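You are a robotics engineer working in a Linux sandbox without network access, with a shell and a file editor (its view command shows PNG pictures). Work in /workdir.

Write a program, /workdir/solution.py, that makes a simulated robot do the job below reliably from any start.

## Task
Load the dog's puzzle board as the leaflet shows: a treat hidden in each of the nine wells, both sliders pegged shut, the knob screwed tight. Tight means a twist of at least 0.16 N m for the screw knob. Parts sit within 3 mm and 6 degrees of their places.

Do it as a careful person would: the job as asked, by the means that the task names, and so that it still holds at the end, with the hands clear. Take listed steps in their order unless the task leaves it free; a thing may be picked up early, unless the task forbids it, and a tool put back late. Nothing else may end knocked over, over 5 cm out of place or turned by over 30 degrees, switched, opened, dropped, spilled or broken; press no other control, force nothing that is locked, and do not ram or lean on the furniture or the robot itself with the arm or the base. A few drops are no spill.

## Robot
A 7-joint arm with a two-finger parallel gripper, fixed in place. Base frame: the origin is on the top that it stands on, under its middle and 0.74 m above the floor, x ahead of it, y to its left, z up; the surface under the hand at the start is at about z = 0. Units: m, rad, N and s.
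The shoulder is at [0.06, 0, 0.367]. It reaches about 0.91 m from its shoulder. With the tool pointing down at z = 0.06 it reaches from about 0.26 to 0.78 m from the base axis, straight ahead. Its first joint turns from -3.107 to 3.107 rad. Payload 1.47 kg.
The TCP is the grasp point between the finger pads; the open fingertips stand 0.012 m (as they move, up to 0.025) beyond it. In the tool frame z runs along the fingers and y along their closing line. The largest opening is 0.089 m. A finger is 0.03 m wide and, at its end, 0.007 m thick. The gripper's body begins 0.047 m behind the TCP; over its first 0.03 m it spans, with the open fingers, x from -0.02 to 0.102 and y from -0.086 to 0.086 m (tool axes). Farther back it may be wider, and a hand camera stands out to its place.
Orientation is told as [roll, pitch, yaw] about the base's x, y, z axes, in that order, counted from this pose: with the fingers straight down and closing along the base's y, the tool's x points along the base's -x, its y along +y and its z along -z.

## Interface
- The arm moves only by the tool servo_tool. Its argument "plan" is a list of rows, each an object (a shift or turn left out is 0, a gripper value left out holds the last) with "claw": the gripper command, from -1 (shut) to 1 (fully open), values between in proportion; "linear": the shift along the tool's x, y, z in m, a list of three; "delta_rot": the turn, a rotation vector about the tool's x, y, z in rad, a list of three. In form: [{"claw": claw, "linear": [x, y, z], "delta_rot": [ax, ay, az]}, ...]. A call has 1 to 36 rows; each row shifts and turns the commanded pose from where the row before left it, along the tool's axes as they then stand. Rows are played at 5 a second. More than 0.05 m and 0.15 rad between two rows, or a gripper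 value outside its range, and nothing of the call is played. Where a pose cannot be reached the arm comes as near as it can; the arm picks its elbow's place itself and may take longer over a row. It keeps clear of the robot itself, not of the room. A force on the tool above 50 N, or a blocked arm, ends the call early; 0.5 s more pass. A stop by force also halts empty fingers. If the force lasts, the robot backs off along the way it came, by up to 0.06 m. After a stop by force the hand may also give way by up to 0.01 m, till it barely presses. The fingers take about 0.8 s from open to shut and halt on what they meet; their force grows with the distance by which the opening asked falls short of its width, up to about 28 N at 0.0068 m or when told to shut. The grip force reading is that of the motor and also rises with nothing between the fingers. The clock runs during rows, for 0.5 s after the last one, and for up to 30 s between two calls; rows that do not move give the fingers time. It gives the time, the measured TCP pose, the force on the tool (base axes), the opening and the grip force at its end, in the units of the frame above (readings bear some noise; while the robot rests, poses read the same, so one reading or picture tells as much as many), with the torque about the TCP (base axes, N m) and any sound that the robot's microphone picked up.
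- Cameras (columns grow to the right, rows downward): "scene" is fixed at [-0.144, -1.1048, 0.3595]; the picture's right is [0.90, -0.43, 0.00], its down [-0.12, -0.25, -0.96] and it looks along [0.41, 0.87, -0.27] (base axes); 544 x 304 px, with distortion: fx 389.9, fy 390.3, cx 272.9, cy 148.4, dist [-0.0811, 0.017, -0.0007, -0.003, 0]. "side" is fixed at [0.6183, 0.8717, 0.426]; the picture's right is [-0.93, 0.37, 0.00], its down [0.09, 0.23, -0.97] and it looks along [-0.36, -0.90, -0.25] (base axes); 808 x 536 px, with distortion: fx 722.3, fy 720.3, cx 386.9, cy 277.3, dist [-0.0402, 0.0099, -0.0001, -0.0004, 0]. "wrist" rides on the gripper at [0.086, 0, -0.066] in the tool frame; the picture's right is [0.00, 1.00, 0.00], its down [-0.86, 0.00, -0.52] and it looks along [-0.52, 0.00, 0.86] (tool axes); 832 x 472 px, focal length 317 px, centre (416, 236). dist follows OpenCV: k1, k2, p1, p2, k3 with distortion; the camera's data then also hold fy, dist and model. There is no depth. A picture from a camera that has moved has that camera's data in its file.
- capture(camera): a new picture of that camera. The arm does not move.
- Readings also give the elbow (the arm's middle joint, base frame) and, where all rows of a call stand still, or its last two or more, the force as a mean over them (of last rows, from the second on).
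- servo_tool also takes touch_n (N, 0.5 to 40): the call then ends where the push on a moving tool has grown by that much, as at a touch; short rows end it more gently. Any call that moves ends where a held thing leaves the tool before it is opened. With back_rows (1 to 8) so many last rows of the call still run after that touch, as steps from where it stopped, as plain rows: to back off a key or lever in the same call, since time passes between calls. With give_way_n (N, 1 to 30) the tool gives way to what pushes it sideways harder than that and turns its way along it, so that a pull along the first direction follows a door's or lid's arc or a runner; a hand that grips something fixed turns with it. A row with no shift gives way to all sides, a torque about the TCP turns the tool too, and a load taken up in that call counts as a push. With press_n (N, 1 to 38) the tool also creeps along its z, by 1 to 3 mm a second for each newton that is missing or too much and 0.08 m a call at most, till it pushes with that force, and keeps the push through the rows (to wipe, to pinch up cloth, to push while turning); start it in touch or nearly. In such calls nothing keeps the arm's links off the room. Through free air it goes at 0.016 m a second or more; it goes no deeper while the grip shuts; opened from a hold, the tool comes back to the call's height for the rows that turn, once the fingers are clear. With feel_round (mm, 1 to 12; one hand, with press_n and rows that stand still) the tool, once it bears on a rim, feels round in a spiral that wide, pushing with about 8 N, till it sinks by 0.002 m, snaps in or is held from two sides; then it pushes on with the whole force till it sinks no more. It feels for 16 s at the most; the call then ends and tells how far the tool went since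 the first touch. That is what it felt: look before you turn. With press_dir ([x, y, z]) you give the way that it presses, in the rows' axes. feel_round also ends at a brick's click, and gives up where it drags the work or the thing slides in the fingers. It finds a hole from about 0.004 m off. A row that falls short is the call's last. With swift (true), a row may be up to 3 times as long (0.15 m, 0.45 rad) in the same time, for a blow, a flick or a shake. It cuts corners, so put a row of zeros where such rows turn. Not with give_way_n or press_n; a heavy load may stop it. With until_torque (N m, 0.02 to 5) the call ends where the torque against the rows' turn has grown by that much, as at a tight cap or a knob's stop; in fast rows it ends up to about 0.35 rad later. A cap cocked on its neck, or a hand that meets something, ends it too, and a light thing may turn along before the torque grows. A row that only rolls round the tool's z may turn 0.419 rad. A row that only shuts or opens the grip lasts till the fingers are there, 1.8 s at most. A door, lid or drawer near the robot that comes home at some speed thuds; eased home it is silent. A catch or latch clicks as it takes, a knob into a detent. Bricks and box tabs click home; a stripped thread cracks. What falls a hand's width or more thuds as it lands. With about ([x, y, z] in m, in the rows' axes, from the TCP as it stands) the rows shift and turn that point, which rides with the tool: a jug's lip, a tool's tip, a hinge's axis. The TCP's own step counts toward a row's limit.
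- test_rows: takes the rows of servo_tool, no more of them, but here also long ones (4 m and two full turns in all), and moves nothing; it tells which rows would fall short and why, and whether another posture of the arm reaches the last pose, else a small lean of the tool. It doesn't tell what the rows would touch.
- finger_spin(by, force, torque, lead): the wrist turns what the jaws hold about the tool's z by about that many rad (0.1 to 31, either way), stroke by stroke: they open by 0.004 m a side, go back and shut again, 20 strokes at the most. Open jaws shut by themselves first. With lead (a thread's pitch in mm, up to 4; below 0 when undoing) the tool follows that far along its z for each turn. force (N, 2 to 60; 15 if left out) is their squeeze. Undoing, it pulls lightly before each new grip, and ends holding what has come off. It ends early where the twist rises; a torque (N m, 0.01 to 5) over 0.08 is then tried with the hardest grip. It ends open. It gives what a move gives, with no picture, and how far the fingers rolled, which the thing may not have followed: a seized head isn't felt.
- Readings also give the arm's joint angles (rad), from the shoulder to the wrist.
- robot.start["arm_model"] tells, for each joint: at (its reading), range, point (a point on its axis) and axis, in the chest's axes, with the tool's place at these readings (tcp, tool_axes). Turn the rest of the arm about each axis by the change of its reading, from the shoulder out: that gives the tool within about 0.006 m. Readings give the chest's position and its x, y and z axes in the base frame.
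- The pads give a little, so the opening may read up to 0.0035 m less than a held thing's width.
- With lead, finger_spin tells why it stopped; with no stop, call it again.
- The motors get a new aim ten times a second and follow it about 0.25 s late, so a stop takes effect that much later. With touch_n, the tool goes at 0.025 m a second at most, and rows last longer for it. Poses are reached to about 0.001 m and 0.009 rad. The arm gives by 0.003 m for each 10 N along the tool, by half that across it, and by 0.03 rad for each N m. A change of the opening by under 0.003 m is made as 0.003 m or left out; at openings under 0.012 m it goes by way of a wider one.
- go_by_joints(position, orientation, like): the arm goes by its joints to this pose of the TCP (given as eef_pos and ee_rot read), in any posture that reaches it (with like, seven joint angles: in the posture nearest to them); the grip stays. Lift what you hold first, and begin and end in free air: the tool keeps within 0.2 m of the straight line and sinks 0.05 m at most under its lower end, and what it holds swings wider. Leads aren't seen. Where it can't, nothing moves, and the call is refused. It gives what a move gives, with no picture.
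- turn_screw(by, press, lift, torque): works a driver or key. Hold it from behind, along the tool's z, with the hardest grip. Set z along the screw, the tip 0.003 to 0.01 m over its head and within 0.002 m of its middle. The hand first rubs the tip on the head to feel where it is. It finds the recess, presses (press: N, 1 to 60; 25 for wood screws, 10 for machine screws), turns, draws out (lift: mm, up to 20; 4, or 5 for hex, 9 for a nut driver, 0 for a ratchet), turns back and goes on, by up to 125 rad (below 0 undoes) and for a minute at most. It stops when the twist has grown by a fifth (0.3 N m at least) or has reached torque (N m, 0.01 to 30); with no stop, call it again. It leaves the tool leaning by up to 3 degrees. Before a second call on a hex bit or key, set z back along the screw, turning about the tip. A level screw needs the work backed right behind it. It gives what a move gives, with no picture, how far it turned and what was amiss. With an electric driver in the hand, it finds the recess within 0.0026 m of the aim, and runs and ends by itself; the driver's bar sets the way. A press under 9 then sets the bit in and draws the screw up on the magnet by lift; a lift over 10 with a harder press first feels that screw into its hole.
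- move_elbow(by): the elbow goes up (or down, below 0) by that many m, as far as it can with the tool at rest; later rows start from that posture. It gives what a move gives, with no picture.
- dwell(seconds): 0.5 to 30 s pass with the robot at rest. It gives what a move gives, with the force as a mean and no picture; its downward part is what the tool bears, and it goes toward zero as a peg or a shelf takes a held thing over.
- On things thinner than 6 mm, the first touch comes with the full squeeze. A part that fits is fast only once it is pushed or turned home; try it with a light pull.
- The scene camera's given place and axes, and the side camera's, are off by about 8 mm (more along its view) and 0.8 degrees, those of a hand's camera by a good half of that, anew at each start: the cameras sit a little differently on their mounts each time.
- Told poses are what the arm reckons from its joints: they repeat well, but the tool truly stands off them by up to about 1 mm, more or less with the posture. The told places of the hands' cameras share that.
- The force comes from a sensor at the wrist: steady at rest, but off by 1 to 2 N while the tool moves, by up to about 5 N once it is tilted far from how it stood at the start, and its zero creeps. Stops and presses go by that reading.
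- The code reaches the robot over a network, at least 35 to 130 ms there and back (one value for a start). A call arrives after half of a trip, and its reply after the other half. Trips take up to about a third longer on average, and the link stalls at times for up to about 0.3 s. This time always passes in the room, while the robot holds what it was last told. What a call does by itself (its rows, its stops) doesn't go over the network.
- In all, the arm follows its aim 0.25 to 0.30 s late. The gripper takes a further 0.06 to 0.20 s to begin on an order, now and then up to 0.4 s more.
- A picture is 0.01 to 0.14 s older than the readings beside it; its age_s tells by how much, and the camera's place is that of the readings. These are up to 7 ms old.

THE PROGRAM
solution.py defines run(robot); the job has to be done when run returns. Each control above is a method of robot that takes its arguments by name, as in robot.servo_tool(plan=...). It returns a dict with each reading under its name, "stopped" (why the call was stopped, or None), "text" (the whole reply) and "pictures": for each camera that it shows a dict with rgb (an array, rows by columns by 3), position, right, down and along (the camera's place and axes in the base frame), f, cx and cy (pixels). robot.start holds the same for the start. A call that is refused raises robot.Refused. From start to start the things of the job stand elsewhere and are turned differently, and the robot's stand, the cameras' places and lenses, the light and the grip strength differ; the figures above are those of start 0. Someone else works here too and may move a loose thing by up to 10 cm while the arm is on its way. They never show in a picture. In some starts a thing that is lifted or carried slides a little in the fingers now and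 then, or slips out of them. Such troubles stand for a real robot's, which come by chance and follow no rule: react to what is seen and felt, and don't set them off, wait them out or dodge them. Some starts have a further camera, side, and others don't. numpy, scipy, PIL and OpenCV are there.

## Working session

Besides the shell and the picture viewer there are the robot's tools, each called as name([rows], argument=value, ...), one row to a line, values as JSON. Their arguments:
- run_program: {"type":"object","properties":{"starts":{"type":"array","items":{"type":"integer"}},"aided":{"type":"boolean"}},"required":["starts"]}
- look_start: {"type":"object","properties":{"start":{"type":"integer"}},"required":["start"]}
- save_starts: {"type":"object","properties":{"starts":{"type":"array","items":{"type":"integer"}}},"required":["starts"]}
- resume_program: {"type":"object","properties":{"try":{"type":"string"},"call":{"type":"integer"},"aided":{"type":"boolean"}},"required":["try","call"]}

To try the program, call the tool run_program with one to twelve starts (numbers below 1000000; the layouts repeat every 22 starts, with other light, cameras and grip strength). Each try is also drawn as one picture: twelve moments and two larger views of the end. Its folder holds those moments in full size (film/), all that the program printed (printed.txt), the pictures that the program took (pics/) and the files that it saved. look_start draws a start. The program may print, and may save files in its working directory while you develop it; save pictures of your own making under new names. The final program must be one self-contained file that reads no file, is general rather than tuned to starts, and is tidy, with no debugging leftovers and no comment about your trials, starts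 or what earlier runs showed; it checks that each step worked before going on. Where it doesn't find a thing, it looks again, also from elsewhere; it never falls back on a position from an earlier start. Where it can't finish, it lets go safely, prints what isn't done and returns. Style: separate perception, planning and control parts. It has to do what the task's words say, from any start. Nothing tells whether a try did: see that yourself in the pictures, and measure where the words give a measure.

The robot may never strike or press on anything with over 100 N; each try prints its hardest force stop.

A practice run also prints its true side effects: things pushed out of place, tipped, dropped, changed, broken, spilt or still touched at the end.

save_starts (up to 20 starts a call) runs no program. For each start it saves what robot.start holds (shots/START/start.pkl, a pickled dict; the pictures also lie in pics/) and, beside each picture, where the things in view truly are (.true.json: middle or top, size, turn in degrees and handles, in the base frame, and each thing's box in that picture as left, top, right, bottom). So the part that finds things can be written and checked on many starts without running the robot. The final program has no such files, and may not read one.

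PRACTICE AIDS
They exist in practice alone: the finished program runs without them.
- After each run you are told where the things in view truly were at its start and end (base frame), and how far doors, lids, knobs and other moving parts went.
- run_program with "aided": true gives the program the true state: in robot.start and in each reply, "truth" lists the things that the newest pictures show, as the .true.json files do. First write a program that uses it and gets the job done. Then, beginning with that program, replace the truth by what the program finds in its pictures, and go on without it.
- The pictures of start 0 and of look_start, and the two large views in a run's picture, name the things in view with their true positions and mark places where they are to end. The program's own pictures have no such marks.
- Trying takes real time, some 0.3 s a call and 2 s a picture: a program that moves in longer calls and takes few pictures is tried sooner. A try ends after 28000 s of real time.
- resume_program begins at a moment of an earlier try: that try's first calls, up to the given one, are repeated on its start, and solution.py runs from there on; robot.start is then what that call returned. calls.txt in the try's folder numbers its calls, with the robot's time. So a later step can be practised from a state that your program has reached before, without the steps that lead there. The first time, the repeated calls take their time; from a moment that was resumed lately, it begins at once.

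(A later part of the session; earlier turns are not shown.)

run_program(starts=[154,155,156,158,164,167,171,172,173,175,161,163], aided=true)

```text
start 154: the program ran to its end; ended at 972 s after 589 calls; force stops 0; side effects: none; picture: runs/029_start154/film.png
truly, at the start (base frame, m): puzzle board middle [0.227, -0.236, 0.031], turned -94.0 degrees; liver treat middle [0.207, 0.134, 0.012], turned -124.0 degrees; liver treat middle [0.189, 0.092, 0.012], turned -107.0 degrees; liver treat middle [0.171, 0.049, 0.012], turned -113.0 degrees; liver treat middle [0.25, 0.116, 0.012], turned -119.0 degrees; liver treat middle [0.232, 0.074, 0.012], turned -102.0 degrees; liver treat middle [0.214, 0.031, 0.012], turned -108.0 degrees; liver treat middle [0.292, 0.098, 0.012], turned -114.0 degrees; liver treat middle [0.274, 0.056, 0.012], turned -120.0 degrees; liver treat middle [0.256, 0.013, 0.012], turned -103.0 degrees; cover cup middle [0.297, -0.473, 0.024], turned 29.0 degrees; cover cup middle [0.399, -0.541, 0.024], turned -9.0 degrees; cover cup middle [0.421, -0.634, 0.024], turned 10.0 degrees; bone block middle [0.413, -0.417, 0.013], turned -87.0 degrees; bone block middle [0.288, -0.566, 0.013], turned -112.0 degrees; slider lid middle [0.144, -0.451, 0.016], turned -69.0 degrees
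truly, at the end (base frame, m): puzzle board middle [0.226, -0.235, 0.031], turned -94.0 degrees; liver treat middle [0.246, -0.363, 0.016], turned 83.0 degrees; liver treat middle [0.292, -0.24, 0.029], turned -139.0 degrees; liver treat middle [0.288, -0.304, 0.029], turned -139.0 degrees; liver treat middle [0.219, -0.271, 0.026], turned 117.0 degrees; liver treat middle [0.225, -0.199, 0.026], turned -154.0 degrees; liver treat middle [0.155, -0.276, 0.018], turned -156.0 degrees; liver treat middle [0.296, -0.176, 0.029], turned 145.0 degrees; liver treat middle [0.161, -0.184, 0.018], turned -153.0 degrees; liver treat middle [0.267, -0.113, 0.016], turned -132.0 degrees; cover cup middle [0.296, -0.176, 0.05], turned 61.0 degrees; cover cup middle [0.291, -0.24, 0.05], turned 2.0 degrees; cover cup middle [0.287, -0.304, 0.05], turned -51.0 degrees; bone block middle [0.161, -0.185, 0.042], turned -94.0 degrees; bone block middle [0.155, -0.275, 0.042], turned -94.0 degrees; slider lid middle [0.267, -0.112, 0.043], turned -4.0 degrees
[52 p12] Setback: the treat lies otherwise than it seemed.
[589 p75] Done: the board is loaded.
real 1061 cpu 54

start 155: the program ran to its end; ended at 948 s after 584 calls; force stops 0; side effects: none; picture: runs/029_start155/film.png
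truly, at the start (base frame, m): puzzle board middle [0.31, 0.066, 0.031], turned -89.0 degrees; liver treat middle [0.203, 0.395, 0.012], turned -112.0 degrees; liver treat middle [0.194, 0.35, 0.012], turned -95.0 degrees; liver treat middle [0.184, 0.305, 0.012], turned -101.0 degrees; liver treat middle [0.248, 0.386, 0.012], turned -107.0 degrees; liver treat middle [0.239, 0.341, 0.012], turned -90.0 degrees; liver treat middle [0.23, 0.296, 0.012], turned -96.0 degrees; liver treat middle [0.293, 0.377, 0.012], turned -102.0 degrees; liver treat middle [0.284, 0.332, 0.012], turned -108.0 degrees; liver treat middle [0.275, 0.287, 0.012], turned -91.0 degrees; cover cup middle [0.392, -0.166, 0.024], turned -6.0 degrees; cover cup middle [0.345, -0.259, 0.024], turned -8.0 degrees; cover cup middle [0.452, -0.348, 0.024], turned -23.0 degrees; bone block middle [0.287, -0.17, 0.013], turned -101.0 degrees; bone block middle [0.277, -0.265, 0.013], turned -75.0 degrees; slider lid middle [0.178, -0.141, 0.016], turned -89.0 degrees
truly, at the end (base frame, m): puzzle board middle [0.31, 0.065, 0.031], turned -89.0 degrees; liver treat middle [0.338, 0.192, 0.016], turned -148.0 degrees; liver treat middle [0.243, 0.018, 0.018], turned -179.0 degrees; liver treat middle [0.305, 0.101, 0.026], turned -163.0 degrees; liver treat middle [0.342, -0.06, 0.016], turned 169.0 degrees; liver treat middle [0.376, 0.067, 0.029], turned -164.0 degrees; liver treat middle [0.375, 0.131, 0.029], turned -164.0 degrees; liver treat middle [0.242, 0.11, 0.018], turned -151.0 degrees; liver treat middle [0.306, 0.029, 0.026], turned -178.0 degrees; liver treat middle [0.377, 0.003, 0.029], turned 150.0 degrees; cover cup middle [0.377, 0.002, 0.05], turned 40.0 degrees; cover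 cup middle [0.375, 0.13, 0.05], turned 58.0 degrees; cover cup middle [0.376, 0.066, 0.05], turned 33.0 degrees; bone block middle [0.242, 0.109, 0.042], turned -89.0 degrees; bone block middle [0.243, 0.019, 0.042], turned -89.0 degrees; slider lid middle [0.344, -0.061, 0.043], turned -89.0 degrees
[584 p71] Done: the board is loaded.
real 1075 cpu 50

start 156: the program ran to its end; ended at 914 s after 590 calls; force stops 0; side effects: none; picture: runs/029_start156/film.png
truly, at the start (base frame, m): puzzle board middle [0.245, -0.262, 0.031], turned -109.0 degrees; liver treat middle [0.194, 0.093, 0.012], turned -108.0 degrees; liver treat middle [0.188, 0.047, 0.012], turned -91.0 degrees; liver treat middle [0.183, 0.002, 0.012], turned -97.0 degrees; liver treat middle [0.239, 0.088, 0.012], turned -103.0 degrees; liver treat middle [0.234, 0.042, 0.012], turned -86.0 degrees; liver treat middle [0.228, -0.004, 0.012], turned -92.0 degrees; liver treat middle [0.285, 0.082, 0.012], turned -98.0 degrees; liver treat middle [0.279, 0.036, 0.012], turned -104.0 degrees; liver treat middle [0.274, -0.009, 0.012], turned -87.0 degrees; cover cup middle [0.393, -0.49, 0.024], turned 8.0 degrees; cover cup middle [0.413, -0.568, 0.024], turned -7.0 degrees; cover cup middle [0.486, -0.521, 0.024], turned -2.0 degrees; bone block middle [0.268, -0.504, 0.013], turned -101.0 degrees; bone block middle [0.293, -0.605, 0.013], turned -86.0 degrees; slider lid middle [0.19, -0.495, 0.016], turned -98.0 degrees
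truly, at the end (base frame, m): puzzle board middle [0.245, -0.262, 0.031], turned -109.0 degrees; liver treat middle [0.286, -0.344, 0.029], turned -154.0 degrees; liver treat middle [0.329, -0.221, 0.029], turned -125.0 degrees; liver treat middle [0.307, -0.283, 0.029], turned -137.0 degrees; liver treat middle [0.166, -0.283, 0.018], turned -154.0 degrees; liver treat middle [0.253, -0.226, 0.026], turned -139.0 degrees; liver treat middle [0.233, -0.391, 0.016], turned 162.0 degrees; liver treat middle [0.194, -0.198, 0.018], turned -137.0 degrees; liver treat middle [0.23, -0.296, 0.026], turned -155.0 degrees; liver treat middle [0.314, -0.153, 0.016], turned -122.0 degrees; cover cup middle [0.327, -0.222, 0.05], turned 29.0 degrees; cover cup middle [0.307, -0.283, 0.05], turned 8.0 degrees; cover cup middle [0.286, -0.344, 0.05], turned -5.0 degrees; bone block middle [0.195, -0.197, 0.042], turned -109.0 degrees; bone block middle [0.166, -0.283, 0.042], turned -109.0 degrees; slider lid middle [0.233, -0.39, 0.043], turned -19.0 degrees
[198 p33] Setback: the fingers met something at the treat.
[590 p75] Done: the board is loaded.
real 1059 cpu 54

start 158: the program ran to its end; ended at 1079 s after 693 calls; force stops 0; side effects: none; picture: runs/029_start158/film.png
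truly, at the start (base frame, m): puzzle board middle [0.275, -0.067, 0.031], turned -100.0 degrees; liver treat middle [0.184, 0.294, 0.012], turned -117.0 degrees; liver treat middle [0.171, 0.249, 0.012], turned -100.0 degrees; liver treat middle [0.158, 0.205, 0.012], turned -106.0 degrees; liver treat middle [0.228, 0.281, 0.012], turned -112.0 degrees; liver treat middle [0.215, 0.236, 0.012], turned -95.0 degrees; liver treat middle [0.202, 0.192, 0.012], turned -101.0 degrees; liver treat middle [0.272, 0.268, 0.012], turned -107.0 degrees; liver treat middle [0.259, 0.223, 0.012], turned -113.0 degrees; liver treat middle [0.246, 0.179, 0.012], turned -96.0 degrees; cover cup middle [0.385, -0.297, 0.024], turned -7.0 degrees; cover cup middle [0.347, -0.372, 0.024], turned 4.0 degrees; cover cup middle [0.485, -0.373, 0.024], turned 37.0 degrees; bone block middle [0.27, -0.305, 0.013], turned -66.0 degrees; bone block middle [0.269, -0.407, 0.013], turned -96.0 degrees; slider lid middle [0.069, -0.203, 0.016], turned -123.0 degrees
truly, at the end (base frame, m): puzzle board middle [0.273, -0.068, 0.031], turned -100.0 degrees; liver treat middle [0.323, 0.051, 0.016], turned -177.0 degrees; liver treat middle [0.276, -0.032, 0.026], turned 169.0 degrees; liver treat middle [0.28, -0.196, 0.016], turned 139.0 degrees; liver treat middle [0.198, -0.1, 0.018], turned 142.0 degrees; liver treat middle [0.349, -0.017, 0.029], turned 170.0 degrees; liver treat middle [0.262, -0.103, 0.026], turned 154.0 degrees; liver treat middle [0.215, -0.011, 0.018], turned 169.0 degrees; liver treat middle [0.338, -0.08, 0.029], turned 170.0 degrees; cover cup middle [0.327, -0.143, 0.05], turned 16.0 degrees; cover cup middle [0.338, -0.08, 0.05], turned 41.0 degrees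; cover cup middle [0.35, -0.017, 0.05], turned 68.0 degrees; bone block middle [0.198, -0.099, 0.042], turned 79.0 degrees; bone block middle [0.214, -0.011, 0.042], turned -100.0 degrees; slider lid middle [0.28, -0.197, 0.043], turned -10.0 degrees; locking peg middle [0.293, 0.057, 0.036], turned 74.0 degrees
[100 p19] Setback: the treat wasn't seen where it had been.
[164 p29] Setback: the treat lies otherwise than it seemed.
[185 p33] Setback: the treat lies otherwise than it seemed.
[547 p66] Setback: the block slipped out of the fingers.
[571 p71] Setback: the block slipped out of the fingers.
[693 p94] Done: the board is loaded.
real 1187 cpu 69

start 164: the program ran to its end; ended at 919 s after 598 calls; force stops 0; side effects: none; picture: runs/029_start164/film.png
truly, at the start (base frame, m): puzzle board middle [0.293, -0.042, 0.031], turned -83.0 degrees; liver treat middle [0.161, 0.311, 0.012], turned -120.0 degrees; liver treat middle [0.146, 0.267, 0.012], turned -103.0 degrees; liver treat middle [0.131, 0.224, 0.012], turned -109.0 degrees; liver treat middle [0.204, 0.296, 0.012], turned -115.0 degrees; liver treat middle [0.189, 0.252, 0.012], turned -98.0 degrees; liver treat middle [0.174, 0.209, 0.012], turned -104.0 degrees; liver treat middle [0.248, 0.281, 0.012], turned -110.0 degrees; liver treat middle [0.233, 0.237, 0.012], turned -116.0 degrees; liver treat middle [0.218, 0.194, 0.012], turned -99.0 degrees; cover cup middle [0.349, -0.282, 0.024], turned -16.0 degrees; cover cup middle [0.489, -0.295, 0.024], turned -24.0 degrees; cover cup middle [0.472, -0.441, 0.024], turned -6.0 degrees; bone block middle [0.276, -0.309, 0.013], turned -102.0 degrees; bone block middle [0.268, -0.417, 0.013], turned -86.0 degrees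; slider lid middle [0.094, -0.177, 0.016], turned -79.0 degrees
truly, at the end (base frame, m): puzzle board middle [0.292, -0.042, 0.031], turned -83.0 degrees; liver treat middle [0.293, -0.078, 0.026], turned 157.0 degrees; liver treat middle [0.282, -0.006, 0.026], turned 172.0 degrees; liver treat middle [0.23, -0.095, 0.018], turned 150.0 degrees; liver treat middle [0.365, -0.096, 0.029], turned -113.0 degrees; liver treat middle [0.219, -0.006, 0.018], turned 171.0 degrees; liver treat middle [0.305, 0.087, 0.016], turned -156.0 degrees; liver treat middle [0.348, 0.03, 0.029], turned -83.0 degrees; cover cup middle [0.358, -0.033, 0.05], turned 13.0 degrees; cover cup middle [0.366, -0.097, 0.05], turned 10.0 degrees; cover cup middle [0.349, 0.03, 0.05], turned 46.0 degrees; bone block middle [0.219, -0.006, 0.042], turned -83.0 degrees; bone block middle [0.23, -0.094, 0.042], turned -83.0 degrees; slider lid middle [0.339, -0.163, 0.043], turned 7.0 degrees; locking peg middle [0.305, -0.167, 0.036], turned 81.0 degrees; slider lid middle [0.307, 0.087, 0.043], turned 7.0 degrees
[97 p18] Setback: the treat lies otherwise than it seemed.
[161 p29] Setback: the treat wasn't seen where it had been.
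[169 p30] Setback: the jaws didn't close on the treat.
[190 p34] Setback: the treat lies otherwise than it seemed.
[211 p38] Setback: the treat lies otherwise than it seemed.
[598 p77] Done: the board is loaded.
real 1063 cpu 55

start 167: the program ran to its end; ended at 956 s after 595 calls; force stops 0; side effects: none; picture: runs/029_start167/film.png
truly, at the start (base frame, m): puzzle board middle [0.27, -0.076, 0.031], turned -84.0 degrees; liver treat middle [0.208, 0.321, 0.012], turned -132.0 degrees; liver treat middle [0.184, 0.282, 0.012], turned -115.0 degrees; liver treat middle [0.161, 0.243, 0.012], turned -121.0 degrees; liver treat middle [0.248, 0.297, 0.012], turned -127.0 degrees; liver treat middle [0.224, 0.258, 0.012], turned -110.0 degrees; liver treat middle [0.2, 0.219, 0.012], turned -116.0 degrees; liver treat middle [0.287, 0.273, 0.012], turned -122.0 degrees; liver treat middle [0.263, 0.234, 0.012], turned -128.0 degrees; liver treat middle [0.239, 0.195, 0.012], turned -111.0 degrees; cover cup middle [0.353, -0.293, 0.024], turned -14.0 degrees; cover cup middle [0.422, -0.298, 0.024], turned -6.0 degrees; cover cup middle [0.375, -0.467, 0.024], turned 19.0 degrees; bone block middle [0.268, -0.307, 0.013], turned -90.0 degrees; bone block middle [0.277, -0.407, 0.013], turned -104.0 degrees; slider lid middle [0.162, -0.288, 0.016], turned -86.0 degrees
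truly, at the end (base frame, m): puzzle board middle [0.27, -0.076, 0.031], turned -84.0 degrees; liver treat middle [0.329, -0.006, 0.029], turned -174.0 degrees; liver treat middle [0.262, -0.041, 0.026], turned 171.0 degrees; liver treat middle [0.207, -0.127, 0.018], turned 141.0 degrees; liver treat middle [0.197, -0.038, 0.018], turned 169.0 degrees; liver treat middle [0.269, -0.113, 0.026], turned 158.0 degrees; liver treat middle [0.341, -0.133, 0.029], turned 156.0 degrees; liver treat middle [0.285, 0.054, 0.016], turned -175.0 degrees; liver treat middle [0.313, -0.199, 0.016], turned 97.0 degrees; liver treat middle [0.335, -0.069, 0.029], turned 170.0 degrees; cover cup middle [0.335, -0.068, 0.05], turned 22.0 degrees; cover cup middle [0.342, -0.132, 0.05], turned 28.0 degrees; cover cup middle [0.328, -0.006, 0.05], turned 86.0 degrees; bone block middle [0.207, -0.128, 0.042], turned -84.0 degrees; bone block middle [0.197, -0.038, 0.042], turned -84.0 degrees; slider lid middle [0.286, 0.052, 0.043], turned 6.0 degrees
[136 p25] Setback: the treat wasn't seen where it had been.
[195 p35] Setback: the treat lies otherwise than it seemed.
[595 p74] Done: the board is loaded.
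real 1046 cpu 49

start 171: the program ran to its end; ended at 1075 s after 692 calls; force stops 0; side effects: none; picture: runs/029_start171/film.png
truly, at the start (base frame, m): puzzle board middle [0.252, -0.075, 0.031], turned -84.0 degrees; liver treat middle [0.177, 0.316, 0.012], turned -119.0 degrees; liver treat middle [0.163, 0.273, 0.012], turned -102.0 degrees; liver treat middle [0.148, 0.229, 0.012], turned -108.0 degrees; liver treat middle [0.221, 0.302, 0.012], turned -114.0 degrees; liver treat middle [0.206, 0.258, 0.012], turned -97.0 degrees; liver treat middle [0.192, 0.215, 0.012], turned -103.0 degrees; liver treat middle [0.264, 0.287, 0.012], turned -109.0 degrees; liver treat middle [0.25, 0.244, 0.012], turned -115.0 degrees; liver treat middle [0.235, 0.2, 0.012], turned -98.0 degrees; cover cup middle [0.422, -0.271, 0.024], turned -10.0 degrees; cover cup middle [0.342, -0.309, 0.024], turned 10.0 degrees; cover cup middle [0.458, -0.393, 0.024], turned 15.0 degrees; bone block middle [0.267, -0.297, 0.013], turned -101.0 degrees; bone block middle [0.27, -0.394, 0.013], turned -98.0 degrees; slider lid middle [0.163, -0.293, 0.016], turned -86.0 degrees
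truly, at the end (base frame, m): puzzle board middle [0.25, -0.075, 0.031], turned -84.0 degrees; liver treat middle [0.243, -0.04, 0.026], turned 172.0 degrees; liver treat middle [0.293, -0.199, 0.016], turned 95.0 degrees; liver treat middle [0.322, -0.133, 0.029], turned 155.0 degrees; liver treat middle [0.267, 0.054, 0.016], turned -159.0 degrees; liver treat middle [0.31, -0.006, 0.029], turned -174.0 degrees; liver treat middle [0.177, -0.037, 0.018], turned 175.0 degrees; liver treat middle [0.187, -0.127, 0.018], turned 141.0 degrees; liver treat middle [0.25, -0.111, 0.026], turned 156.0 degrees; liver treat middle [0.316, -0.068, 0.029], turned 172.0 degrees; cover cup middle [0.317, -0.069, 0.05], turned 12.0 degrees; cover cup middle [0.322, -0.133, 0.05], turned 28.0 degrees; cover cup middle [0.31, -0.005, 0.05], turned 69.0 degrees; bone block middle [0.179, -0.038, 0.042], turned -85.0 degrees; bone block middle [0.188, -0.127, 0.042], turned -84.0 degrees; slider lid middle [0.27, 0.052, 0.043], turned 6.0 degrees
[116 p21] Setback: the treat lies otherwise than it seemed.
[126 p22] Setback: the treat slipped out of the fingers.
[217 p36] Setback: the treat lies otherwise than it seemed.
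[539 p62] Setback: the knob didn't get tight.
[602 p68] Setback: the block slipped out of the fingers.
[692 p86] Done: the board is loaded.
real 1185 cpu 67

start 172: the program ran to its end; ended at 941 s after 603 calls; force stops 0; side effects: none; picture: runs/029_start172/film.png
truly, at the start (base frame, m): puzzle board middle [0.307, -0.168, 0.031], turned -78.0 degrees; liver treat middle [0.21, 0.231, 0.012], turned -114.0 degrees; liver treat middle [0.2, 0.186, 0.012], turned -97.0 degrees; liver treat middle [0.19, 0.141, 0.012], turned -103.0 degrees; liver treat middle [0.255, 0.221, 0.012], turned -109.0 degrees; liver treat middle [0.245, 0.176, 0.012], turned -92.0 degrees; liver treat middle [0.235, 0.131, 0.012], turned -98.0 degrees; liver treat middle [0.3, 0.211, 0.012], turned -104.0 degrees; liver treat middle [0.29, 0.166, 0.012], turned -110.0 degrees; liver treat middle [0.28, 0.121, 0.012], turned -93.0 degrees; cover cup middle [0.344, -0.398, 0.024], turned 3.0 degrees; cover cup middle [0.48, -0.441, 0.024], turned 2.0 degrees; cover cup middle [0.376, -0.469, 0.024], turned -35.0 degrees; bone block middle [0.268, -0.408, 0.013], turned -92.0 degrees; bone block middle [0.293, -0.491, 0.013], turned -80.0 degrees; slider lid middle [0.097, -0.276, 0.016], turned -59.0 degrees
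truly, at the end (base frame, m): puzzle board middle [0.307, -0.168, 0.031], turned -78.0 degrees; liver treat middle [0.309, -0.039, 0.016], turned 177.0 degrees; liver treat middle [0.385, -0.217, 0.029], turned -123.0 degrees; liver treat middle [0.371, -0.153, 0.029], turned -123.0 degrees; liver treat middle [0.362, -0.285, 0.016], turned 104.0 degrees; liver treat middle [0.357, -0.091, 0.029], turned -108.0 degrees; liver treat middle [0.25, -0.228, 0.018], turned -138.0 degrees; liver treat middle [0.294, -0.133, 0.026], turned 147.0 degrees; liver treat middle [0.309, -0.203, 0.026], turned 147.0 degrees; liver treat middle [0.229, -0.138, 0.018], turned -122.0 degrees; cover cup middle [0.372, -0.153, 0.05], turned 35.0 degrees; cover cup middle [0.385, -0.216, 0.05], turned 6.0 degrees; cover cup middle [0.357, -0.091, 0.05], turned 3.0 degrees; bone block middle [0.249, -0.226, 0.042], turned -78.0 degrees; bone block middle [0.231, -0.138, 0.042], turned -77.0 degrees; slider lid middle [0.364, -0.284, 0.043], turned 12.0 degrees
[157 p27] Setback: the fingers met something at the treat.
[560 p68] Setback: the cup wasn't seen where it had been.
[603 p76] Done: the board is loaded.
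real 1043 cpu 49

start 173: the program ran to its end; ended at 50 s after 51 calls; force stops 0; side effects: none; picture: runs/029_start173/film.png
truly, at the start (base frame, m): puzzle board middle [0.306, -0.159, 0.031], turned -94.0 degrees; liver treat middle [0.199, 0.21, 0.012], turned -103.0 degrees; liver treat middle [0.197, 0.164, 0.012], turned -86.0 degrees; liver treat middle [0.195, 0.118, 0.012], turned -92.0 degrees; liver treat middle [0.245, 0.208, 0.012], turned -98.0 degrees; liver treat middle [0.243, 0.162, 0.012], turned -81.0 degrees; liver treat middle [0.241, 0.116, 0.012], turned -87.0 degrees; liver treat middle [0.291, 0.206, 0.012], turned -93.0 degrees; liver treat middle [0.289, 0.16, 0.012], turned -99.0 degrees; liver treat middle [0.287, 0.114, 0.012], turned -82.0 degrees; cover cup middle [0.465, -0.375, 0.024], turned 4.0 degrees; cover cup middle [0.395, -0.418, 0.024], turned 6.0 degrees; cover cup middle [0.467, -0.502, 0.024], turned -24.0 degrees; bone block middle [0.274, -0.376, 0.013], turned -89.0 degrees; bone block middle [0.282, -0.462, 0.013], turned -87.0 degrees; slider lid middle [0.122, -0.307, 0.016], turned -59.0 degrees
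truly, at the end (base frame, m): puzzle board middle [0.306, -0.159, 0.031], turned -94.0 degrees; liver treat middle [0.199, 0.21, 0.012], turned -103.0 degrees; liver treat middle [0.197, 0.164, 0.012], turned -86.0 degrees; liver treat middle [0.195, 0.118, 0.012], turned -92.0 degrees; liver treat middle [0.245, 0.208, 0.012], turned -98.0 degrees; liver treat middle [0.243, 0.162, 0.012], turned -81.0 degrees; liver treat middle [0.241, 0.116, 0.012], turned -87.0 degrees; liver treat middle [0.291, 0.206, 0.012], turned -93.0 degrees; liver treat middle [0.289, 0.16, 0.012], turned -99.0 degrees; liver treat middle [0.287, 0.114, 0.012], turned -82.0 degrees; cover cup middle [0.465, -0.375, 0.024], turned 4.0 degrees; cover cup middle [0.395, -0.418, 0.024], turned 6.0 degrees; cover cup middle [0.467, -0.502, 0.024], turned -24.0 degrees; bone block middle [0.274, -0.376, 0.013], turned -89.0 degrees; bone block middle [0.282, -0.462, 0.013], turned -87.0 degrees; slider lid middle [0.122, -0.307, 0.016], turned -59.0 degrees
[3 p0] Setback: no table in sight.
[6 p1] Setback: no table in sight.
[9 p2] Setback: no table in sight.
[12 p3] Setback: no table in sight.
[15 p4] Setback: no table in sight.
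[18 p5] Setback: no table in sight.
[21 p6] Setback: no table in sight.
[24 p7] Setback: no table in sight.
[51 p15] Not done: treat under a slider, treat under a slider, treat under the bar, treat under the bar, treat
real 73 cpu 14

start 175: the program ran to its end; ended at 976 s after 631 calls; force stops 0; side effects: none; picture: runs/029_start175/film.png
truly, at the start (base frame, m): puzzle board middle [0.326, 0.096, 0.031], turned -34.0 degrees; liver treat middle [-0.013, 0.266, 0.012], turned -36.0 degrees; liver treat middle [0.028, 0.247, 0.012], turned -19.0 degrees; liver treat middle [0.07, 0.227, 0.012], turned -25.0 degrees; liver treat middle [0.007, 0.308, 0.012], turned -31.0 degrees; liver treat middle [0.048, 0.288, 0.012], turned -14.0 degrees; liver treat middle [0.09, 0.269, 0.012], turned -20.0 degrees; liver treat middle [0.026, 0.35, 0.012], turned -26.0 degrees; liver treat middle [0.068, 0.33, 0.012], turned -32.0 degrees; liver treat middle [0.109, 0.31, 0.012], turned -15.0 degrees; cover cup middle [0.547, -0.008, 0.024], turned 53.0 degrees; cover cup middle [0.58, -0.083, 0.024], turned 57.0 degrees; cover cup middle [0.652, -0.006, 0.024], turned 39.0 degrees; bone block middle [0.483, -0.067, 0.013], turned -46.0 degrees; bone block middle [0.557, -0.152, 0.013], turned -48.0 degrees; slider lid middle [0.413, -0.135, 0.016], turned -60.0 degrees
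truly, at the end (base frame, m): puzzle board middle [0.323, 0.094, 0.031], turned -34.0 degrees; liver treat middle [0.413, 0.111, 0.029], turned -79.0 degrees; liver treat middle [0.445, 0.049, 0.016], turned -124.0 degrees; liver treat middle [0.249, 0.061, 0.018], turned -66.0 degrees; liver treat middle [0.291, 0.11, 0.026], turned -65.0 degrees; liver treat middle [0.238, 0.191, 0.016], turned -48.0 degrees; cover cup middle [0.414, 0.113, 0.05], turned 70.0 degrees; cover cup middle [0.36, 0.148, 0.05], turned 109.0 degrees; cover cup middle [0.307, 0.184, 0.05], turned 82.0 degrees; bone block middle [0.322, 0.012, 0.042], turned -34.0 degrees; bone block middle [0.248, 0.063, 0.042], turned -34.0 degrees; slider lid middle [0.445, 0.049, 0.043], turned 56.0 degrees; locking peg middle [0.426, 0.021, 0.036], turned 141.0 degrees; slider lid middle [0.237, 0.19, 0.043], turned 56.0 degrees; locking peg middle [0.218, 0.162, 0.036], turned 120.0 degrees; swivel bar middle [0.322, 0.091, 0.043], turned 146.0 degrees
[49 p10] Setback: the treat slipped out of the fingers.
[177 p31] Setback: the treat wasn't seen where it had been.
[180 p32] Setback: something is in the way at the treat.
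[208 p38] Setback: the treat wasn't seen where it had been.
[217 p41] Setback: the treat wasn't seen where it had been.
[631 p85] Done: the board is loaded.
real 1129 cpu 52

start 161: the program ran to its end; ended at 910 s after 594 calls; force stops 0; side effects: none; picture: runs/029_start161/film.png
truly, at the start (base frame, m): puzzle board middle [0.349, -0.311, 0.031], turned -4.0 degrees; liver treat middle [0.007, -0.45, 0.012], turned -25.0 degrees; liver treat middle [0.051, -0.46, 0.012], turned -8.0 degrees; liver treat middle [0.096, -0.471, 0.012], turned -14.0 degrees; liver treat middle [0.017, -0.405, 0.012], turned -20.0 degrees; liver treat middle [0.062, -0.416, 0.012], turned -3.0 degrees; liver treat middle [0.107, -0.427, 0.012], turned -9.0 degrees; liver treat middle [0.028, -0.36, 0.012], turned -15.0 degrees; liver treat middle [0.073, -0.371, 0.012], turned -21.0 degrees; liver treat middle [0.118, -0.382, 0.012], turned -4.0 degrees; cover cup middle [0.575, -0.1, 0.024], turned 83.0 degrees; cover cup middle [0.644, -0.063, 0.024], turned 104.0 degrees; cover cup middle [0.724, -0.117, 0.024], turned 121.0 degrees; bone block middle [0.605, -0.269, 0.013], turned 0.0 degrees; bone block middle [0.69, -0.282, 0.013], turned -7.0 degrees; slider lid middle [0.577, -0.449, 0.016], turned -6.0 degrees
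truly, at the end (base frame, m): puzzle board middle [0.349, -0.31, 0.031], turned -4.0 degrees; liver treat middle [0.389, -0.38, 0.018], turned 41.0 degrees; liver treat middle [0.299, -0.375, 0.018], turned 25.0 degrees; liver treat middle [0.385, -0.317, 0.026], turned 41.0 degrees; liver treat middle [0.477, -0.29, 0.016], turned 86.0 degrees; liver treat middle [0.227, -0.271, 0.016], turned 27.0 degrees; liver treat middle [0.313, -0.312, 0.026], turned 41.0 degrees; liver treat middle [0.29, -0.239, 0.029], turned 41.0 degrees; liver treat middle [0.417, -0.248, 0.029], turned 54.0 degrees; liver treat middle [0.354, -0.245, 0.029], turned 57.0 degrees; cover cup middle [0.353, -0.245, 0.05], turned 56.0 degrees; cover cup middle [0.418, -0.249, 0.05], turned 79.0 degrees; cover cup middle [0.29, -0.24, 0.05], turned 85.0 degrees; bone block middle [0.299, -0.375, 0.042], turned -4.0 degrees; bone block middle [0.39, -0.382, 0.042], turned -4.0 degrees; slider lid middle [0.477, -0.288, 0.043], turned -94.0 degrees
[594 p75] Done: the board is loaded.
real 1047 cpu 44

start 163: the program ran to its end; ended at 915 s after 561 calls; force stops 0; side effects: none; picture: runs/029_start163/film.png
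truly, at the start (base frame, m): puzzle board middle [0.465, 0.128, 0.031], turned -135.0 degrees; liver treat middle [0.691, 0.408, 0.012], turned -171.0 degrees; liver treat middle [0.648, 0.392, 0.012], turned -154.0 degrees; liver treat middle [0.605, 0.376, 0.012], turned -160.0 degrees; liver treat middle [0.707, 0.365, 0.012], turned -166.0 degrees; liver treat middle [0.664, 0.349, 0.012], turned -149.0 degrees; liver treat middle [0.621, 0.333, 0.012], turned -155.0 degrees; liver treat middle [0.723, 0.321, 0.012], turned -161.0 degrees; liver treat middle [0.68, 0.305, 0.012], turned -167.0 degrees; liver treat middle [0.637, 0.289, 0.012], turned -150.0 degrees; cover cup middle [0.403, -0.113, 0.024], turned -46.0 degrees; cover cup middle [0.343, -0.155, 0.024], turned -33.0 degrees; cover cup middle [0.37, -0.275, 0.024], turned -23.0 degrees; bone block middle [0.338, -0.06, 0.013], turned -147.0 degrees; bone block middle [0.275, -0.115, 0.013], turned -152.0 degrees; slider lid middle [0.288, 0.019, 0.016], turned -141.0 degrees
truly, at the end (base frame, m): puzzle board middle [0.465, 0.127, 0.031], turned -135.0 degrees; liver treat middle [0.467, 0.035, 0.029], turned 106.0 degrees; liver treat middle [0.385, 0.144, 0.018], turned 121.0 degrees; liver treat middle [0.487, 0.156, 0.026], turned -165.0 degrees; liver treat middle [0.513, 0.081, 0.029], turned -104.0 degrees; liver treat middle [0.448, 0.207, 0.018], turned 151.0 degrees; liver treat middle [0.4, 0.015, 0.016], turned -133.0 degrees; liver treat middle [0.558, 0.127, 0.029], turned 135.0 degrees; liver treat middle [0.438, 0.104, 0.026], turned -165.0 degrees; liver treat middle [0.576, 0.196, 0.016], turned -138.0 degrees; cover cup middle [0.512, 0.081, 0.05], turned -13.0 degrees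; cover cup middle [0.467, 0.035, 0.05], turned -33.0 degrees; cover cup middle [0.557, 0.127, 0.05], turned 37.0 degrees; bone block middle [0.385, 0.143, 0.042], turned -135.0 degrees; bone block middle [0.448, 0.207, 0.042], turned -134.0 degrees; slider lid middle [0.575, 0.196, 0.043], turned 136.0 degrees
[156 p30] Setback: the treat lies otherwise than it seemed.
[275 p49] Setback: the fingers met something at the bar.
[561 p74] Done: the board is loaded.
real 1017 cpu 46
```

```bash
cd /workdir && cat src/c_view.py | sed -n 1,175p; cat tools/pic.py; python3 tools/pic.py 029_start173 2 1 0 1
```

```text
# =============================================================================
# Perception: pictures
# =============================================================================

@dataclass
class Calibration:
    """How the hand's camera truly sits, from its told pose, and the gains that undo its colour cast."""
    mount: np.ndarray
    gains: np.ndarray


class View:
    """A picture of the hand's camera, with the poses of the camera and the tool."""

    def __init__(self, picture, opening, calibration=None):
        self.rgb = np.ascontiguousarray(picture["rgb"])
        self.told = np.eye(4)
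        axes = np.c_[picture["right"], picture["down"], picture["along"]]
        self.told[:3, :3] = Rotation.from_matrix(axes).as_matrix()
        self.told[:3, 3] = picture["position"]
        self.focal = np.array([picture["f"], picture.get("fy", picture["f"])], float)
        self.centre = np.array([picture["cx"], picture["cy"]], float) - 0.5
        self.shape = self.rgb.shape[:2]
        self.opening = opening
        self.tool = self.told @ inverse(CAMERA_MOUNT)
        self.correct(calibration)

    def correct(self, calibration):
        """Takes the camera's calibration into account, if that is known."""
        self.calibrated = calibration is not None
        self.pose = self.told @ calibration.mount if self.calibrated else self.told
        balanced = self.rgb * calibration.gains if self.calibrated else self.rgb
        self.smooth = cv2.GaussianBlur(balanced.astype(np.float32), (0, 0), 0.7)
        self.hue, self.sat, self.val = cv2.split(cv2.cvtColor(self.smooth, cv2.COLOR_RGB2HSV))
        self.fingers = self.silhouette([apply(self.tool, hull) for hull in finger_hulls(self.opening)],
                                       3 if self.calibrated else 14)
        self.masks = {}

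    @property
    def eye(self):
        return self.pose[:3, 3]

    def project(self, points, pose=None):
        """Pixels of points; those behind the camera land far outside the picture."""
        pose = self.pose if pose is None else pose
        local = (points - pose[:3, 3]) @ pose[:3, :3]
        flat = local[..., :2] / np.maximum(local[..., 2:], 2e-3)
        return flat * self.focal + self.centre

    def on_plane(self, pixels, z):
        """Where the rays through pixels of the hand's camera meet a level plane."""
        flat = (np.asarray(pixels, float) - self.centre) / self.focal
        rays = np.concatenate([flat, np.ones_like(flat[..., :1])], -1) @ self.pose[:3, :3].T
        return self.eye + rays * ((z - self.eye[2]) / np.minimum(rays[..., 2:], -0.02))

    def inside(self, pixels, margin=1):
        return ((pixels >= margin) & (pixels <= np.array(self.shape[::-1]) - 1 - margin)).all(-1)

    def lookup(self, image, pixels):
        index = np.clip(np.rint(pixels), 0, np.array(self.shape[::-1]) - 1).astype(int)
        return image[index[..., 1], index[..., 0]]

    def silhouette(self, hulls, grow=0):
        """The pixels that these convex bodies cover."""
        mask = np.zeros(self.shape, np.uint8)
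        for corners in hulls:
            corners = self.front_part(corners)
            if len(corners):
                fill_hull(mask, self.project(corners))
        return grown(mask, grow)

    def front_part(self, corners):
        """The corners of what is left of a convex body once it is cut off just before the lens."""
        depths = (corners - self.eye) @ self.pose[:3, 2] - 0.02
        front = depths > 0
        shares = depths[front, None] / (depths[front, None] - depths[~front])
        cuts = corners[front, None] + (corners[~front] - corners[front, None]) * shares[..., None]
        return np.vstack([corners[front], cuts.reshape(-1, 3)])

    def stencil(self, hulls):
        """A silhouette cut to its own box, with the pixel of that box's first corner."""
        pixels = [np.clip(self.project(corners), -300, 1200) for corners in hulls]
        low, high = np.floor(np.vstack(pixels).min(0)).astype(int), np.ceil(np.vstack(pixels).max(0)).astype(int)
        mask = np.zeros((high - low + 1)[::-1], np.uint8)
        for corners in pixels:
            fill_hull(mask, corners - low)
        return mask, low

    def tinted(self, hues, saturations, least_value=35):
        hue = wrap(self.hue - 100, 360) + 100
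        return ((hue > hues[0]) & (hue < hues[1]) & (self.sat > saturations[0]) & (self.sat <= saturations[1])
                & (self.val > least_value))

    def outline(self, hulls, step=2.5):
        """Points on the outline of a union of convex bodies, with their outward normals in the picture."""
        polygons, found = [], []
        for corners in hulls:
            pixels = self.project(corners)
            order = cv2.convexHull(pixels.astype(np.float32), returnPoints=False)[:, 0]
            polygons.append((corners[order], pixels[order]))
        for corners, pixels in polygons:
            sides = np.roll(pixels, -1, 0) - pixels
            lengths = np.linalg.norm(sides, axis=1) + 1e-9
            ends = np.cumsum(lengths)
            along = np.arange(step / 2, ends[-1], max(step, ends[-1] / 400))
            side = np.searchsorted(ends, along)
            share = 1 - (ends[side] - along) / lengths[side]
            points = corners[side] + (np.roll(corners, -1, 0) - corners)[side] * share[:, None]
            normals = np.c_[sides[:, 1], -sides[:, 0]][side] / lengths[side, None]
            keep = np.ones(len(points), bool)
            for _, other in polygons:
                if other is not pixels:
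                    keep &= polygon_distance(self.project(points), other) > 2
            found.append((points[keep], normals[keep]))
        return np.vstack([f[0] for f in found]), np.vstack([f[1] for f in found])

    def profiles(self, image, pixels, normals, offsets):
        at = pixels[:, None] + normals[:, None] * offsets[None, :, None]
        return map_coordinates(image, [at[..., 1], at[..., 0]], order=1, mode="nearest")


def fill_hull(mask, pixels):
    corners = np.rint(np.clip(pixels, -2e4, 2e4) * 16).astype(np.int32)
    cv2.fillConvexPoly(mask, cv2.convexHull(corners), 1, shift=4)


def grown(mask, by):
    """A mask widened by so many pixels, or narrowed where that is below zero."""
    change = cv2.dilate if by >= 0 else cv2.erode
    return change(mask.astype(np.uint8), np.ones((2 * abs(by) + 1,) * 2, np.uint8)) > 0


def crop(image, low, size):
    """The box of an image that begins at the pixel low, with zeros beyond the image's border."""
    move = np.array([[1.0, 0.0, -low[0]], [0.0, 1.0, -low[1]]])
    return cv2.warpAffine(image, move, (int(size[0]), int(size[1])), flags=cv2.INTER_NEAREST)


def polygon_distance(pixels, polygon):
    """About how far pixels lie outside a convex polygon (below zero: inside)."""
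    sides = np.roll(polygon, -1, 0) - polygon
    normals = np.c_[sides[:, 1], -sides[:, 0]] / (np.linalg.norm(sides, axis=1)[:, None] + 1e-9)
    return (pixels @ normals.T - (polygon * normals).sum(1)).max(1)


def peak(strength, offsets, allowed=None):
    """For each row, the offset of its highest local maximum and the strength there."""
    left, mid, right = strength[:, :-2], strength[:, 1:-1], strength[:, 2:]
    height = np.where((mid >= left) & (mid > right), mid, 0)
    if allowed is not None:
        height = height * allowed[:, 1:-1]
    rows, best = np.arange(len(mid)), height.argmax(1)
    a, b, c = left[rows, best], mid[rows, best], right[rows, best]
    fraction = np.clip(0.5 * (a - c) / np.minimum(a - 2 * b + c, -1e-6), -0.5, 0.5)
    return offsets[best + 1] + fraction * (offsets[1] - offsets[0]), height[rows, best]


@dataclass
class Edges:
    """Model points, the edges found for them in a view, and how many were looked for."""
    view: View
    points: np.ndarray
    pixels: np.ndarray
    normals: np.ndarray
    sought: int

    def residuals(self, pose, camera=None):
        return ((self.view.project(apply(pose, self.points), camera) - self.pixels) * self.normals).sum(1)

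    def support(self, pose, within=1.0):
        return int((np.abs(self.residuals(pose)) < within).sum())
# pic.py run cols scale idx[:x0,y0,x1,y1] ...
exec(open('/workdir/tools/lib.py').read())
run,cols,k='/workdir/runs/'+sys.argv[1].split('/')[-1],int(sys.argv[2]),float(sys.argv[3])
A=[a.split(':') for a in sys.argv[4:]];V=load(run,[int(a[0]) for a in A]);ims=[];box=(0,0,832,472)
for a in A:
    if len(a)>1: box=eval(a[1])
    z=zoom(V[int(a[0])],box,k).copy();cv2.putText(z,a[0],(3,18),0,.6,(255,0,0),2);ims.append(z)
save('/tmp/a.png',tile(ims,cols))
```

```bash
cd /workdir && cat src/d_board.py
```

```text
# =============================================================================
# Perception: the board, the camera's mount and the leaflet
# =============================================================================

def board_rims():
    """Points on the board's rims, and for each the level direction from wood into air."""
    points, away = [], []

    def line(a, b, direction):
        count = int(norm(np.subtract(b, a)) / 0.004)
        points.append(np.linspace((*a, BOARD_TOP), (*b, BOARD_TOP), count + 2)[1:-1])
        away.append(np.tile((*direction, 0.0), (count, 1)))

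    def rectangle(x, y, half_x, half_y, sign):
        for s in (-1, 1):
            line((x - half_x, y + s * half_y), (x + half_x, y + s * half_y), (0, sign * s))
            line((x + s * half_x, y - half_y), (x + s * half_x, y + half_y), (sign * s, 0))

    def circle(x, y, radius):
        points.append(ring(radius, BOARD_TOP) + (x, y, 0))
        away.append(-ring(1, 0))

    rectangle(0, 0, *BOARD_HALF, 1)
    for x, y in MIDDLE_WELLS:
        circle(x, y, WELL_RADIUS)
    for x, y in CUP_SEATS:
        circle(x, y, 0.0223)
    for x, y in POCKETS:
        rectangle(x, y, 0.0309, 0.0179, -1)
    for x in CHANNELS:
        line((x - 0.021, CHANNEL_ENDS[0]), (x + 0.021, CHANNEL_ENDS[0]), (0, 1))
        for s in (-1, 1):
            line((x + s * 0.0209, CHANNEL_ENDS[0]), (x + s * 0.0209, 0.0), (-s, 0))
    return np.vstack(points), np.vstack(away)


RIM_POINTS, RIM_AWAY = board_rims()


def board_edges(view, board, reach, hidden=None):
    """Looks for the step from bright wood to something darker near each rim point."""
    world = apply(board, RIM_POINTS)
    pixels = view.project(world)
    tangents = view.project(apply(board, RIM_POINTS + 1e-4 * np.cross(UP, RIM_AWAY))) - pixels
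    normals = np.c_[tangents[:, 1], -tangents[:, 0]] / (np.linalg.norm(tangents, axis=1)[:, None] + 1e-12)
    airward = view.project(apply(board, RIM_POINTS + 1e-4 * RIM_AWAY)) - pixels
    normals *= np.sign((normals * airward).sum(1))[:, None]
    blocked = view.fingers if hidden is None else view.fingers | hidden
    seen = view.inside(pixels, reach + 2) & ~view.lookup(blocked, pixels)
    pixels, normals = pixels[seen], normals[seen]
    offsets = np.arange(-reach - 1.5, reach + 1.6, 0.5)
    red = view.profiles(view.smooth[..., 0], pixels, normals, offsets)
    offset, strength = peak(red[:, :-4] - red[:, 4:], offsets[2:-2])
    good = strength > 9
    return Edges(view, RIM_POINTS[seen][good], (pixels + normals * offset[:, None])[good], normals[good],
                 int(seen.sum()))


def fit_board(view, board, hidden=None, reaches=(8, 4, 2)):
    """The board's pose as one view has it, and the share of its visible rims that agree.

    Height and tilt are fitted too, since they take up the error of the camera's own pose.
    """
    height, tilt = (0.001, 0.003) if view.calibrated else (0.012, 0.02)
    total = np.zeros(6)
    for reach in reaches:
        edges = board_edges(view, board @ motion(total), reach, hidden)
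        if len(edges.points) < 40:
            return board, 0.0
        total = robust_fit(lambda x: edges.residuals(board @ motion(x)) / max(1, reach / 2), total, 0.5,
                           (0.02, 0.02, height, tilt, tilt, 0.2))
    board = board @ motion(total)
    return board, edges.support(board, 1.2) / max(edges.sought, 100)


def calibrate(sightings):
    """The calibration that brings all (view, board pose) pairs to one place and gives the wood its hue.

    Also gives that place and how far each sighting stays off it.
    """
    corners = cuboid((-0.12, 0.12), (-0.08, 0.08), (BOARD_TOP,))
    first = levelled(sightings[-1][1])

    def errors(x):
        place = apply(first @ flat_pose(x[6], x[7], 0, x[8]), corners)
        return np.array([apply(view.told @ motion(x[:6]) @ inverse(view.pose) @ board, corners) - place
                         for view, board in sightings])

    x = robust_fit(lambda x: errors(x).ravel() / 0.001, np.zeros(9), 3.0, (0.006,) * 3 + (0.01,) * 3 + (0.05, 0.05, 0.2), 8)
    wood = np.vstack([view.smooth[view.silhouette([BOARD_SLAB.at(board).corners()]) & is_wood(view) & ~view.fingers]
                      for view, board in sightings])
    colour = np.median(wood[wood[:, 0] >= np.percentile(wood[:, 0], 40)], axis=0)
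    calibration = Calibration(motion(x[:6]), WOOD_COLOUR * colour[1] / colour)
    return calibration, first @ flat_pose(x[6], x[7], 0, x[8]), np.linalg.norm(errors(x), axis=-1).mean(1)


def top_view(view, image, z, cell):
    """An image laid onto a level plane as a map, zero where the camera doesn't see it."""
    xs, ys = np.arange(*WORK_AREA[0], cell), np.arange(*WORK_AREA[1], cell)
    grid = np.stack([*np.meshgrid(xs, ys), np.full((len(ys), len(xs)), z)], -1)
    pixels = view.project(grid)
    seen = view.inside(pixels) & ~view.lookup(view.fingers, pixels)
    return (view.lookup(image, pixels) * seen).astype(np.float32), grid


def is_table(view):
    return view.tinted((190, 235), (0.13, 1))


def is_wood(view):
    return view.tinted((18, 56), (0.22, 0.7), 50)


def guess_boards(view, cell=0.005):
    """Poses where a wooden rectangle of the board's size lies on the blue table, the likeliest first."""
    wood, grid = top_view(view, is_wood(view), BOARD_TOP, cell)
    table, _ = top_view(view, is_table(view), BOARD_TOP, cell)
    known, _ = top_view(view, np.ones(view.shape), BOARD_TOP, cell)
    span = np.arange(-46, 47) * cell
    patch = np.stack([*np.meshgrid(span, span), np.zeros((len(span), len(span)))], -1)
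    guesses = []
    for yaw in np.arange(0, np.pi, np.pi / 45):
        outside = (np.abs(apply(turn(z=-yaw), patch))[..., :2] - BOARD_HALF).max(-1)
        core, border = (outside < 0).astype(np.float32), ((outside > 0) & (outside < 0.03)).astype(np.float32)
        score = (cv2.filter2D(1.5 * wood - 0.5 * known - table, -1, core / core.sum(), borderType=cv2.BORDER_CONSTANT)
                 + cv2.filter2D(table - 1.5 * wood, -1, border / border.sum(), borderType=cv2.BORDER_CONSTANT))
        best = np.unravel_index(score.argmax(), score.shape)
        guesses.append((float(score[best]), flat_pose(*grid[best][:2], 0, yaw)))
    guesses.sort(key=lambda g: -g[0])
    return [pose for score, pose in guesses[:3] if score > 0.45]


def find_board(view, expected=None, hide=lambda board: None):
    """The board's pose from a view of the hand's camera, or None. hide(board) masks what covers it."""
    if expected is not None:
        for reaches in ((6, 3, 2), (20, 12, 6, 3, 2)):
            board, agreement = fit_board(view, expected, hide(expected), reaches)
            if agreement > 0.72:
                return board
    guesses = [pose @ turn(z=flip) for pose in guess_boards(view) for flip in (0, np.pi)]
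    guesses = [pose for pose in guesses if expected is None or pose[:3, 0] @ expected[:3, 0] > 0]
    fits = [fit_board(view, pose, hide(pose), (14, 10, 6, 3, 2)) for pose in guesses]
    board, agreement = max(fits, key=lambda fit: fit[1], default=(None, 0))
    if agreement < 0.72 or expected is None and agreement < fit_board(view, board @ turn(z=np.pi), None, (2,))[1] + 0.1:
        return None
    return board


def is_paper(view):
    pale = (view.sat < 0.24) & ~is_table(view) & (view.val > 0.45 * np.percentile(view.val, 97))
    return cv2.morphologyEx(pale.astype(np.uint8), cv2.MORPH_CLOSE, np.ones((15, 15), np.uint8)) > 0


def find_leaflet(views, board):
    """The pose of the middle of the leaflet's foot, or None. Its face leans back toward its y."""
    across, along = (a.ravel() for a in np.meshgrid(np.linspace(-0.95, 0.95, 9), np.linspace(0.04, 0.96, 6)))
    edge = np.linspace(0.05, 0.95, 9)
    around = np.vstack([np.c_[2 * edge - 1, 0 * edge + z] for z in (-0.04, 1.04)]
                       + [np.c_[0 * edge + x, edge] for x in (-1.05, 1.05)])
    flat = np.vstack([np.c_[across, along], around]) * (LEAFLET_HALF_WIDTH, LEAFLET_LENGTH)
    points = apply(turn(x=-LEAFLET_LEAN), np.c_[flat[:, 0], 0 * flat[:, 0], flat[:, 1]])
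    on_face = np.arange(len(points)) < len(across)
    papers = [is_paper(view) for view in views]

    def scores(trials):
        poses = np.array([board @ flat_pose(x, y, 0, yaw) for x, y, yaw in trials])
        world = points @ poses[:, :3, :3].transpose(0, 2, 1) + poses[:, None, :3, 3]
        total = np.zeros(len(poses))
        for view, paper in zip(views, papers):
            pixels = view.project(world)
            seen, white = view.inside(pixels) & ~view.lookup(view.fingers, pixels), view.lookup(paper, pixels)
            total += (seen * np.where(on_face, np.where(white, 1, -1), np.where(white, -1, 0))).sum(1)
        return total

    best, value = np.array([0.0, 0.24, 0.0]), 0
    for span, counts in (((0.36, 0.18, 0.8), (19, 13, 13)), ((0.05, 0.04, 0.16), (9, 9, 9)), ((0.015, 0.012, 0.04), (7, 7, 7))):
        trials = best + np.array(list(itertools.product(*(np.linspace(-s, s, n) for s, n in zip(span, counts)))))
        total = scores(trials)
        best, value = trials[total >= total.max()].mean(0), total.max()
    return board @ flat_pose(best[0], best[1], 0, best[2]) if value > 0.4 * len(across) else None


def find_table(views, cell=0.01):
    """The outline of the table as far as it was seen, and those points of it that lie on a true edge."""
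    maps = [(top_view(v, is_table(v), 0, cell), top_view(v, np.ones(v.shape), 0, cell)[0]) for v in views]
    grid = maps[0][0][1]
    blue, seen = sum(m[0][0] for m in maps) > 0, sum(m[1] for m in maps) > 0
    solid = cv2.morphologyEx(blue.astype(np.uint8), cv2.MORPH_OPEN, np.ones((5, 5), np.uint8))
    count, labels, stats, _ = cv2.connectedComponentsWithStats(solid)
    if count < 2:
        raise Setback("no table in sight")
    areas = stats[1:, cv2.CC_STAT_AREA]
    table = np.isin(labels, 1 + np.flatnonzero(areas > 0.25 * areas.max()))
    outline = cv2.convexHull(grid[table][:, :2].astype(np.float32))[:, 0].astype(float)
    surrounded = cv2.erode(seen.astype(np.uint8), np.ones((7, 7), np.uint8)) > 0
    border = grid[table & surrounded][:, :2]
    return outline, border[polygon_distance(border, outline) > -cell]


def find_wall(outline, border, board):
    """The wall along the table's edge behind the board as an obstacle, or None if that edge wasn't seen."""
    best, wall = 15, None
    for yaw in yaw_of(board) + np.linspace(-0.6, 0.6, 49):
        back = np.array([-np.sin(yaw), np.cos(yaw)])
        depth = (outline @ back).max()
        count = (border @ back > depth - 0.012).sum()
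        if count > best:
            best, wall = count, Prism(flat_pose(*(back * (depth + 0.5)), 0, yaw), 3.0, 0.5, 0.0, 2.0)
    return wall
```

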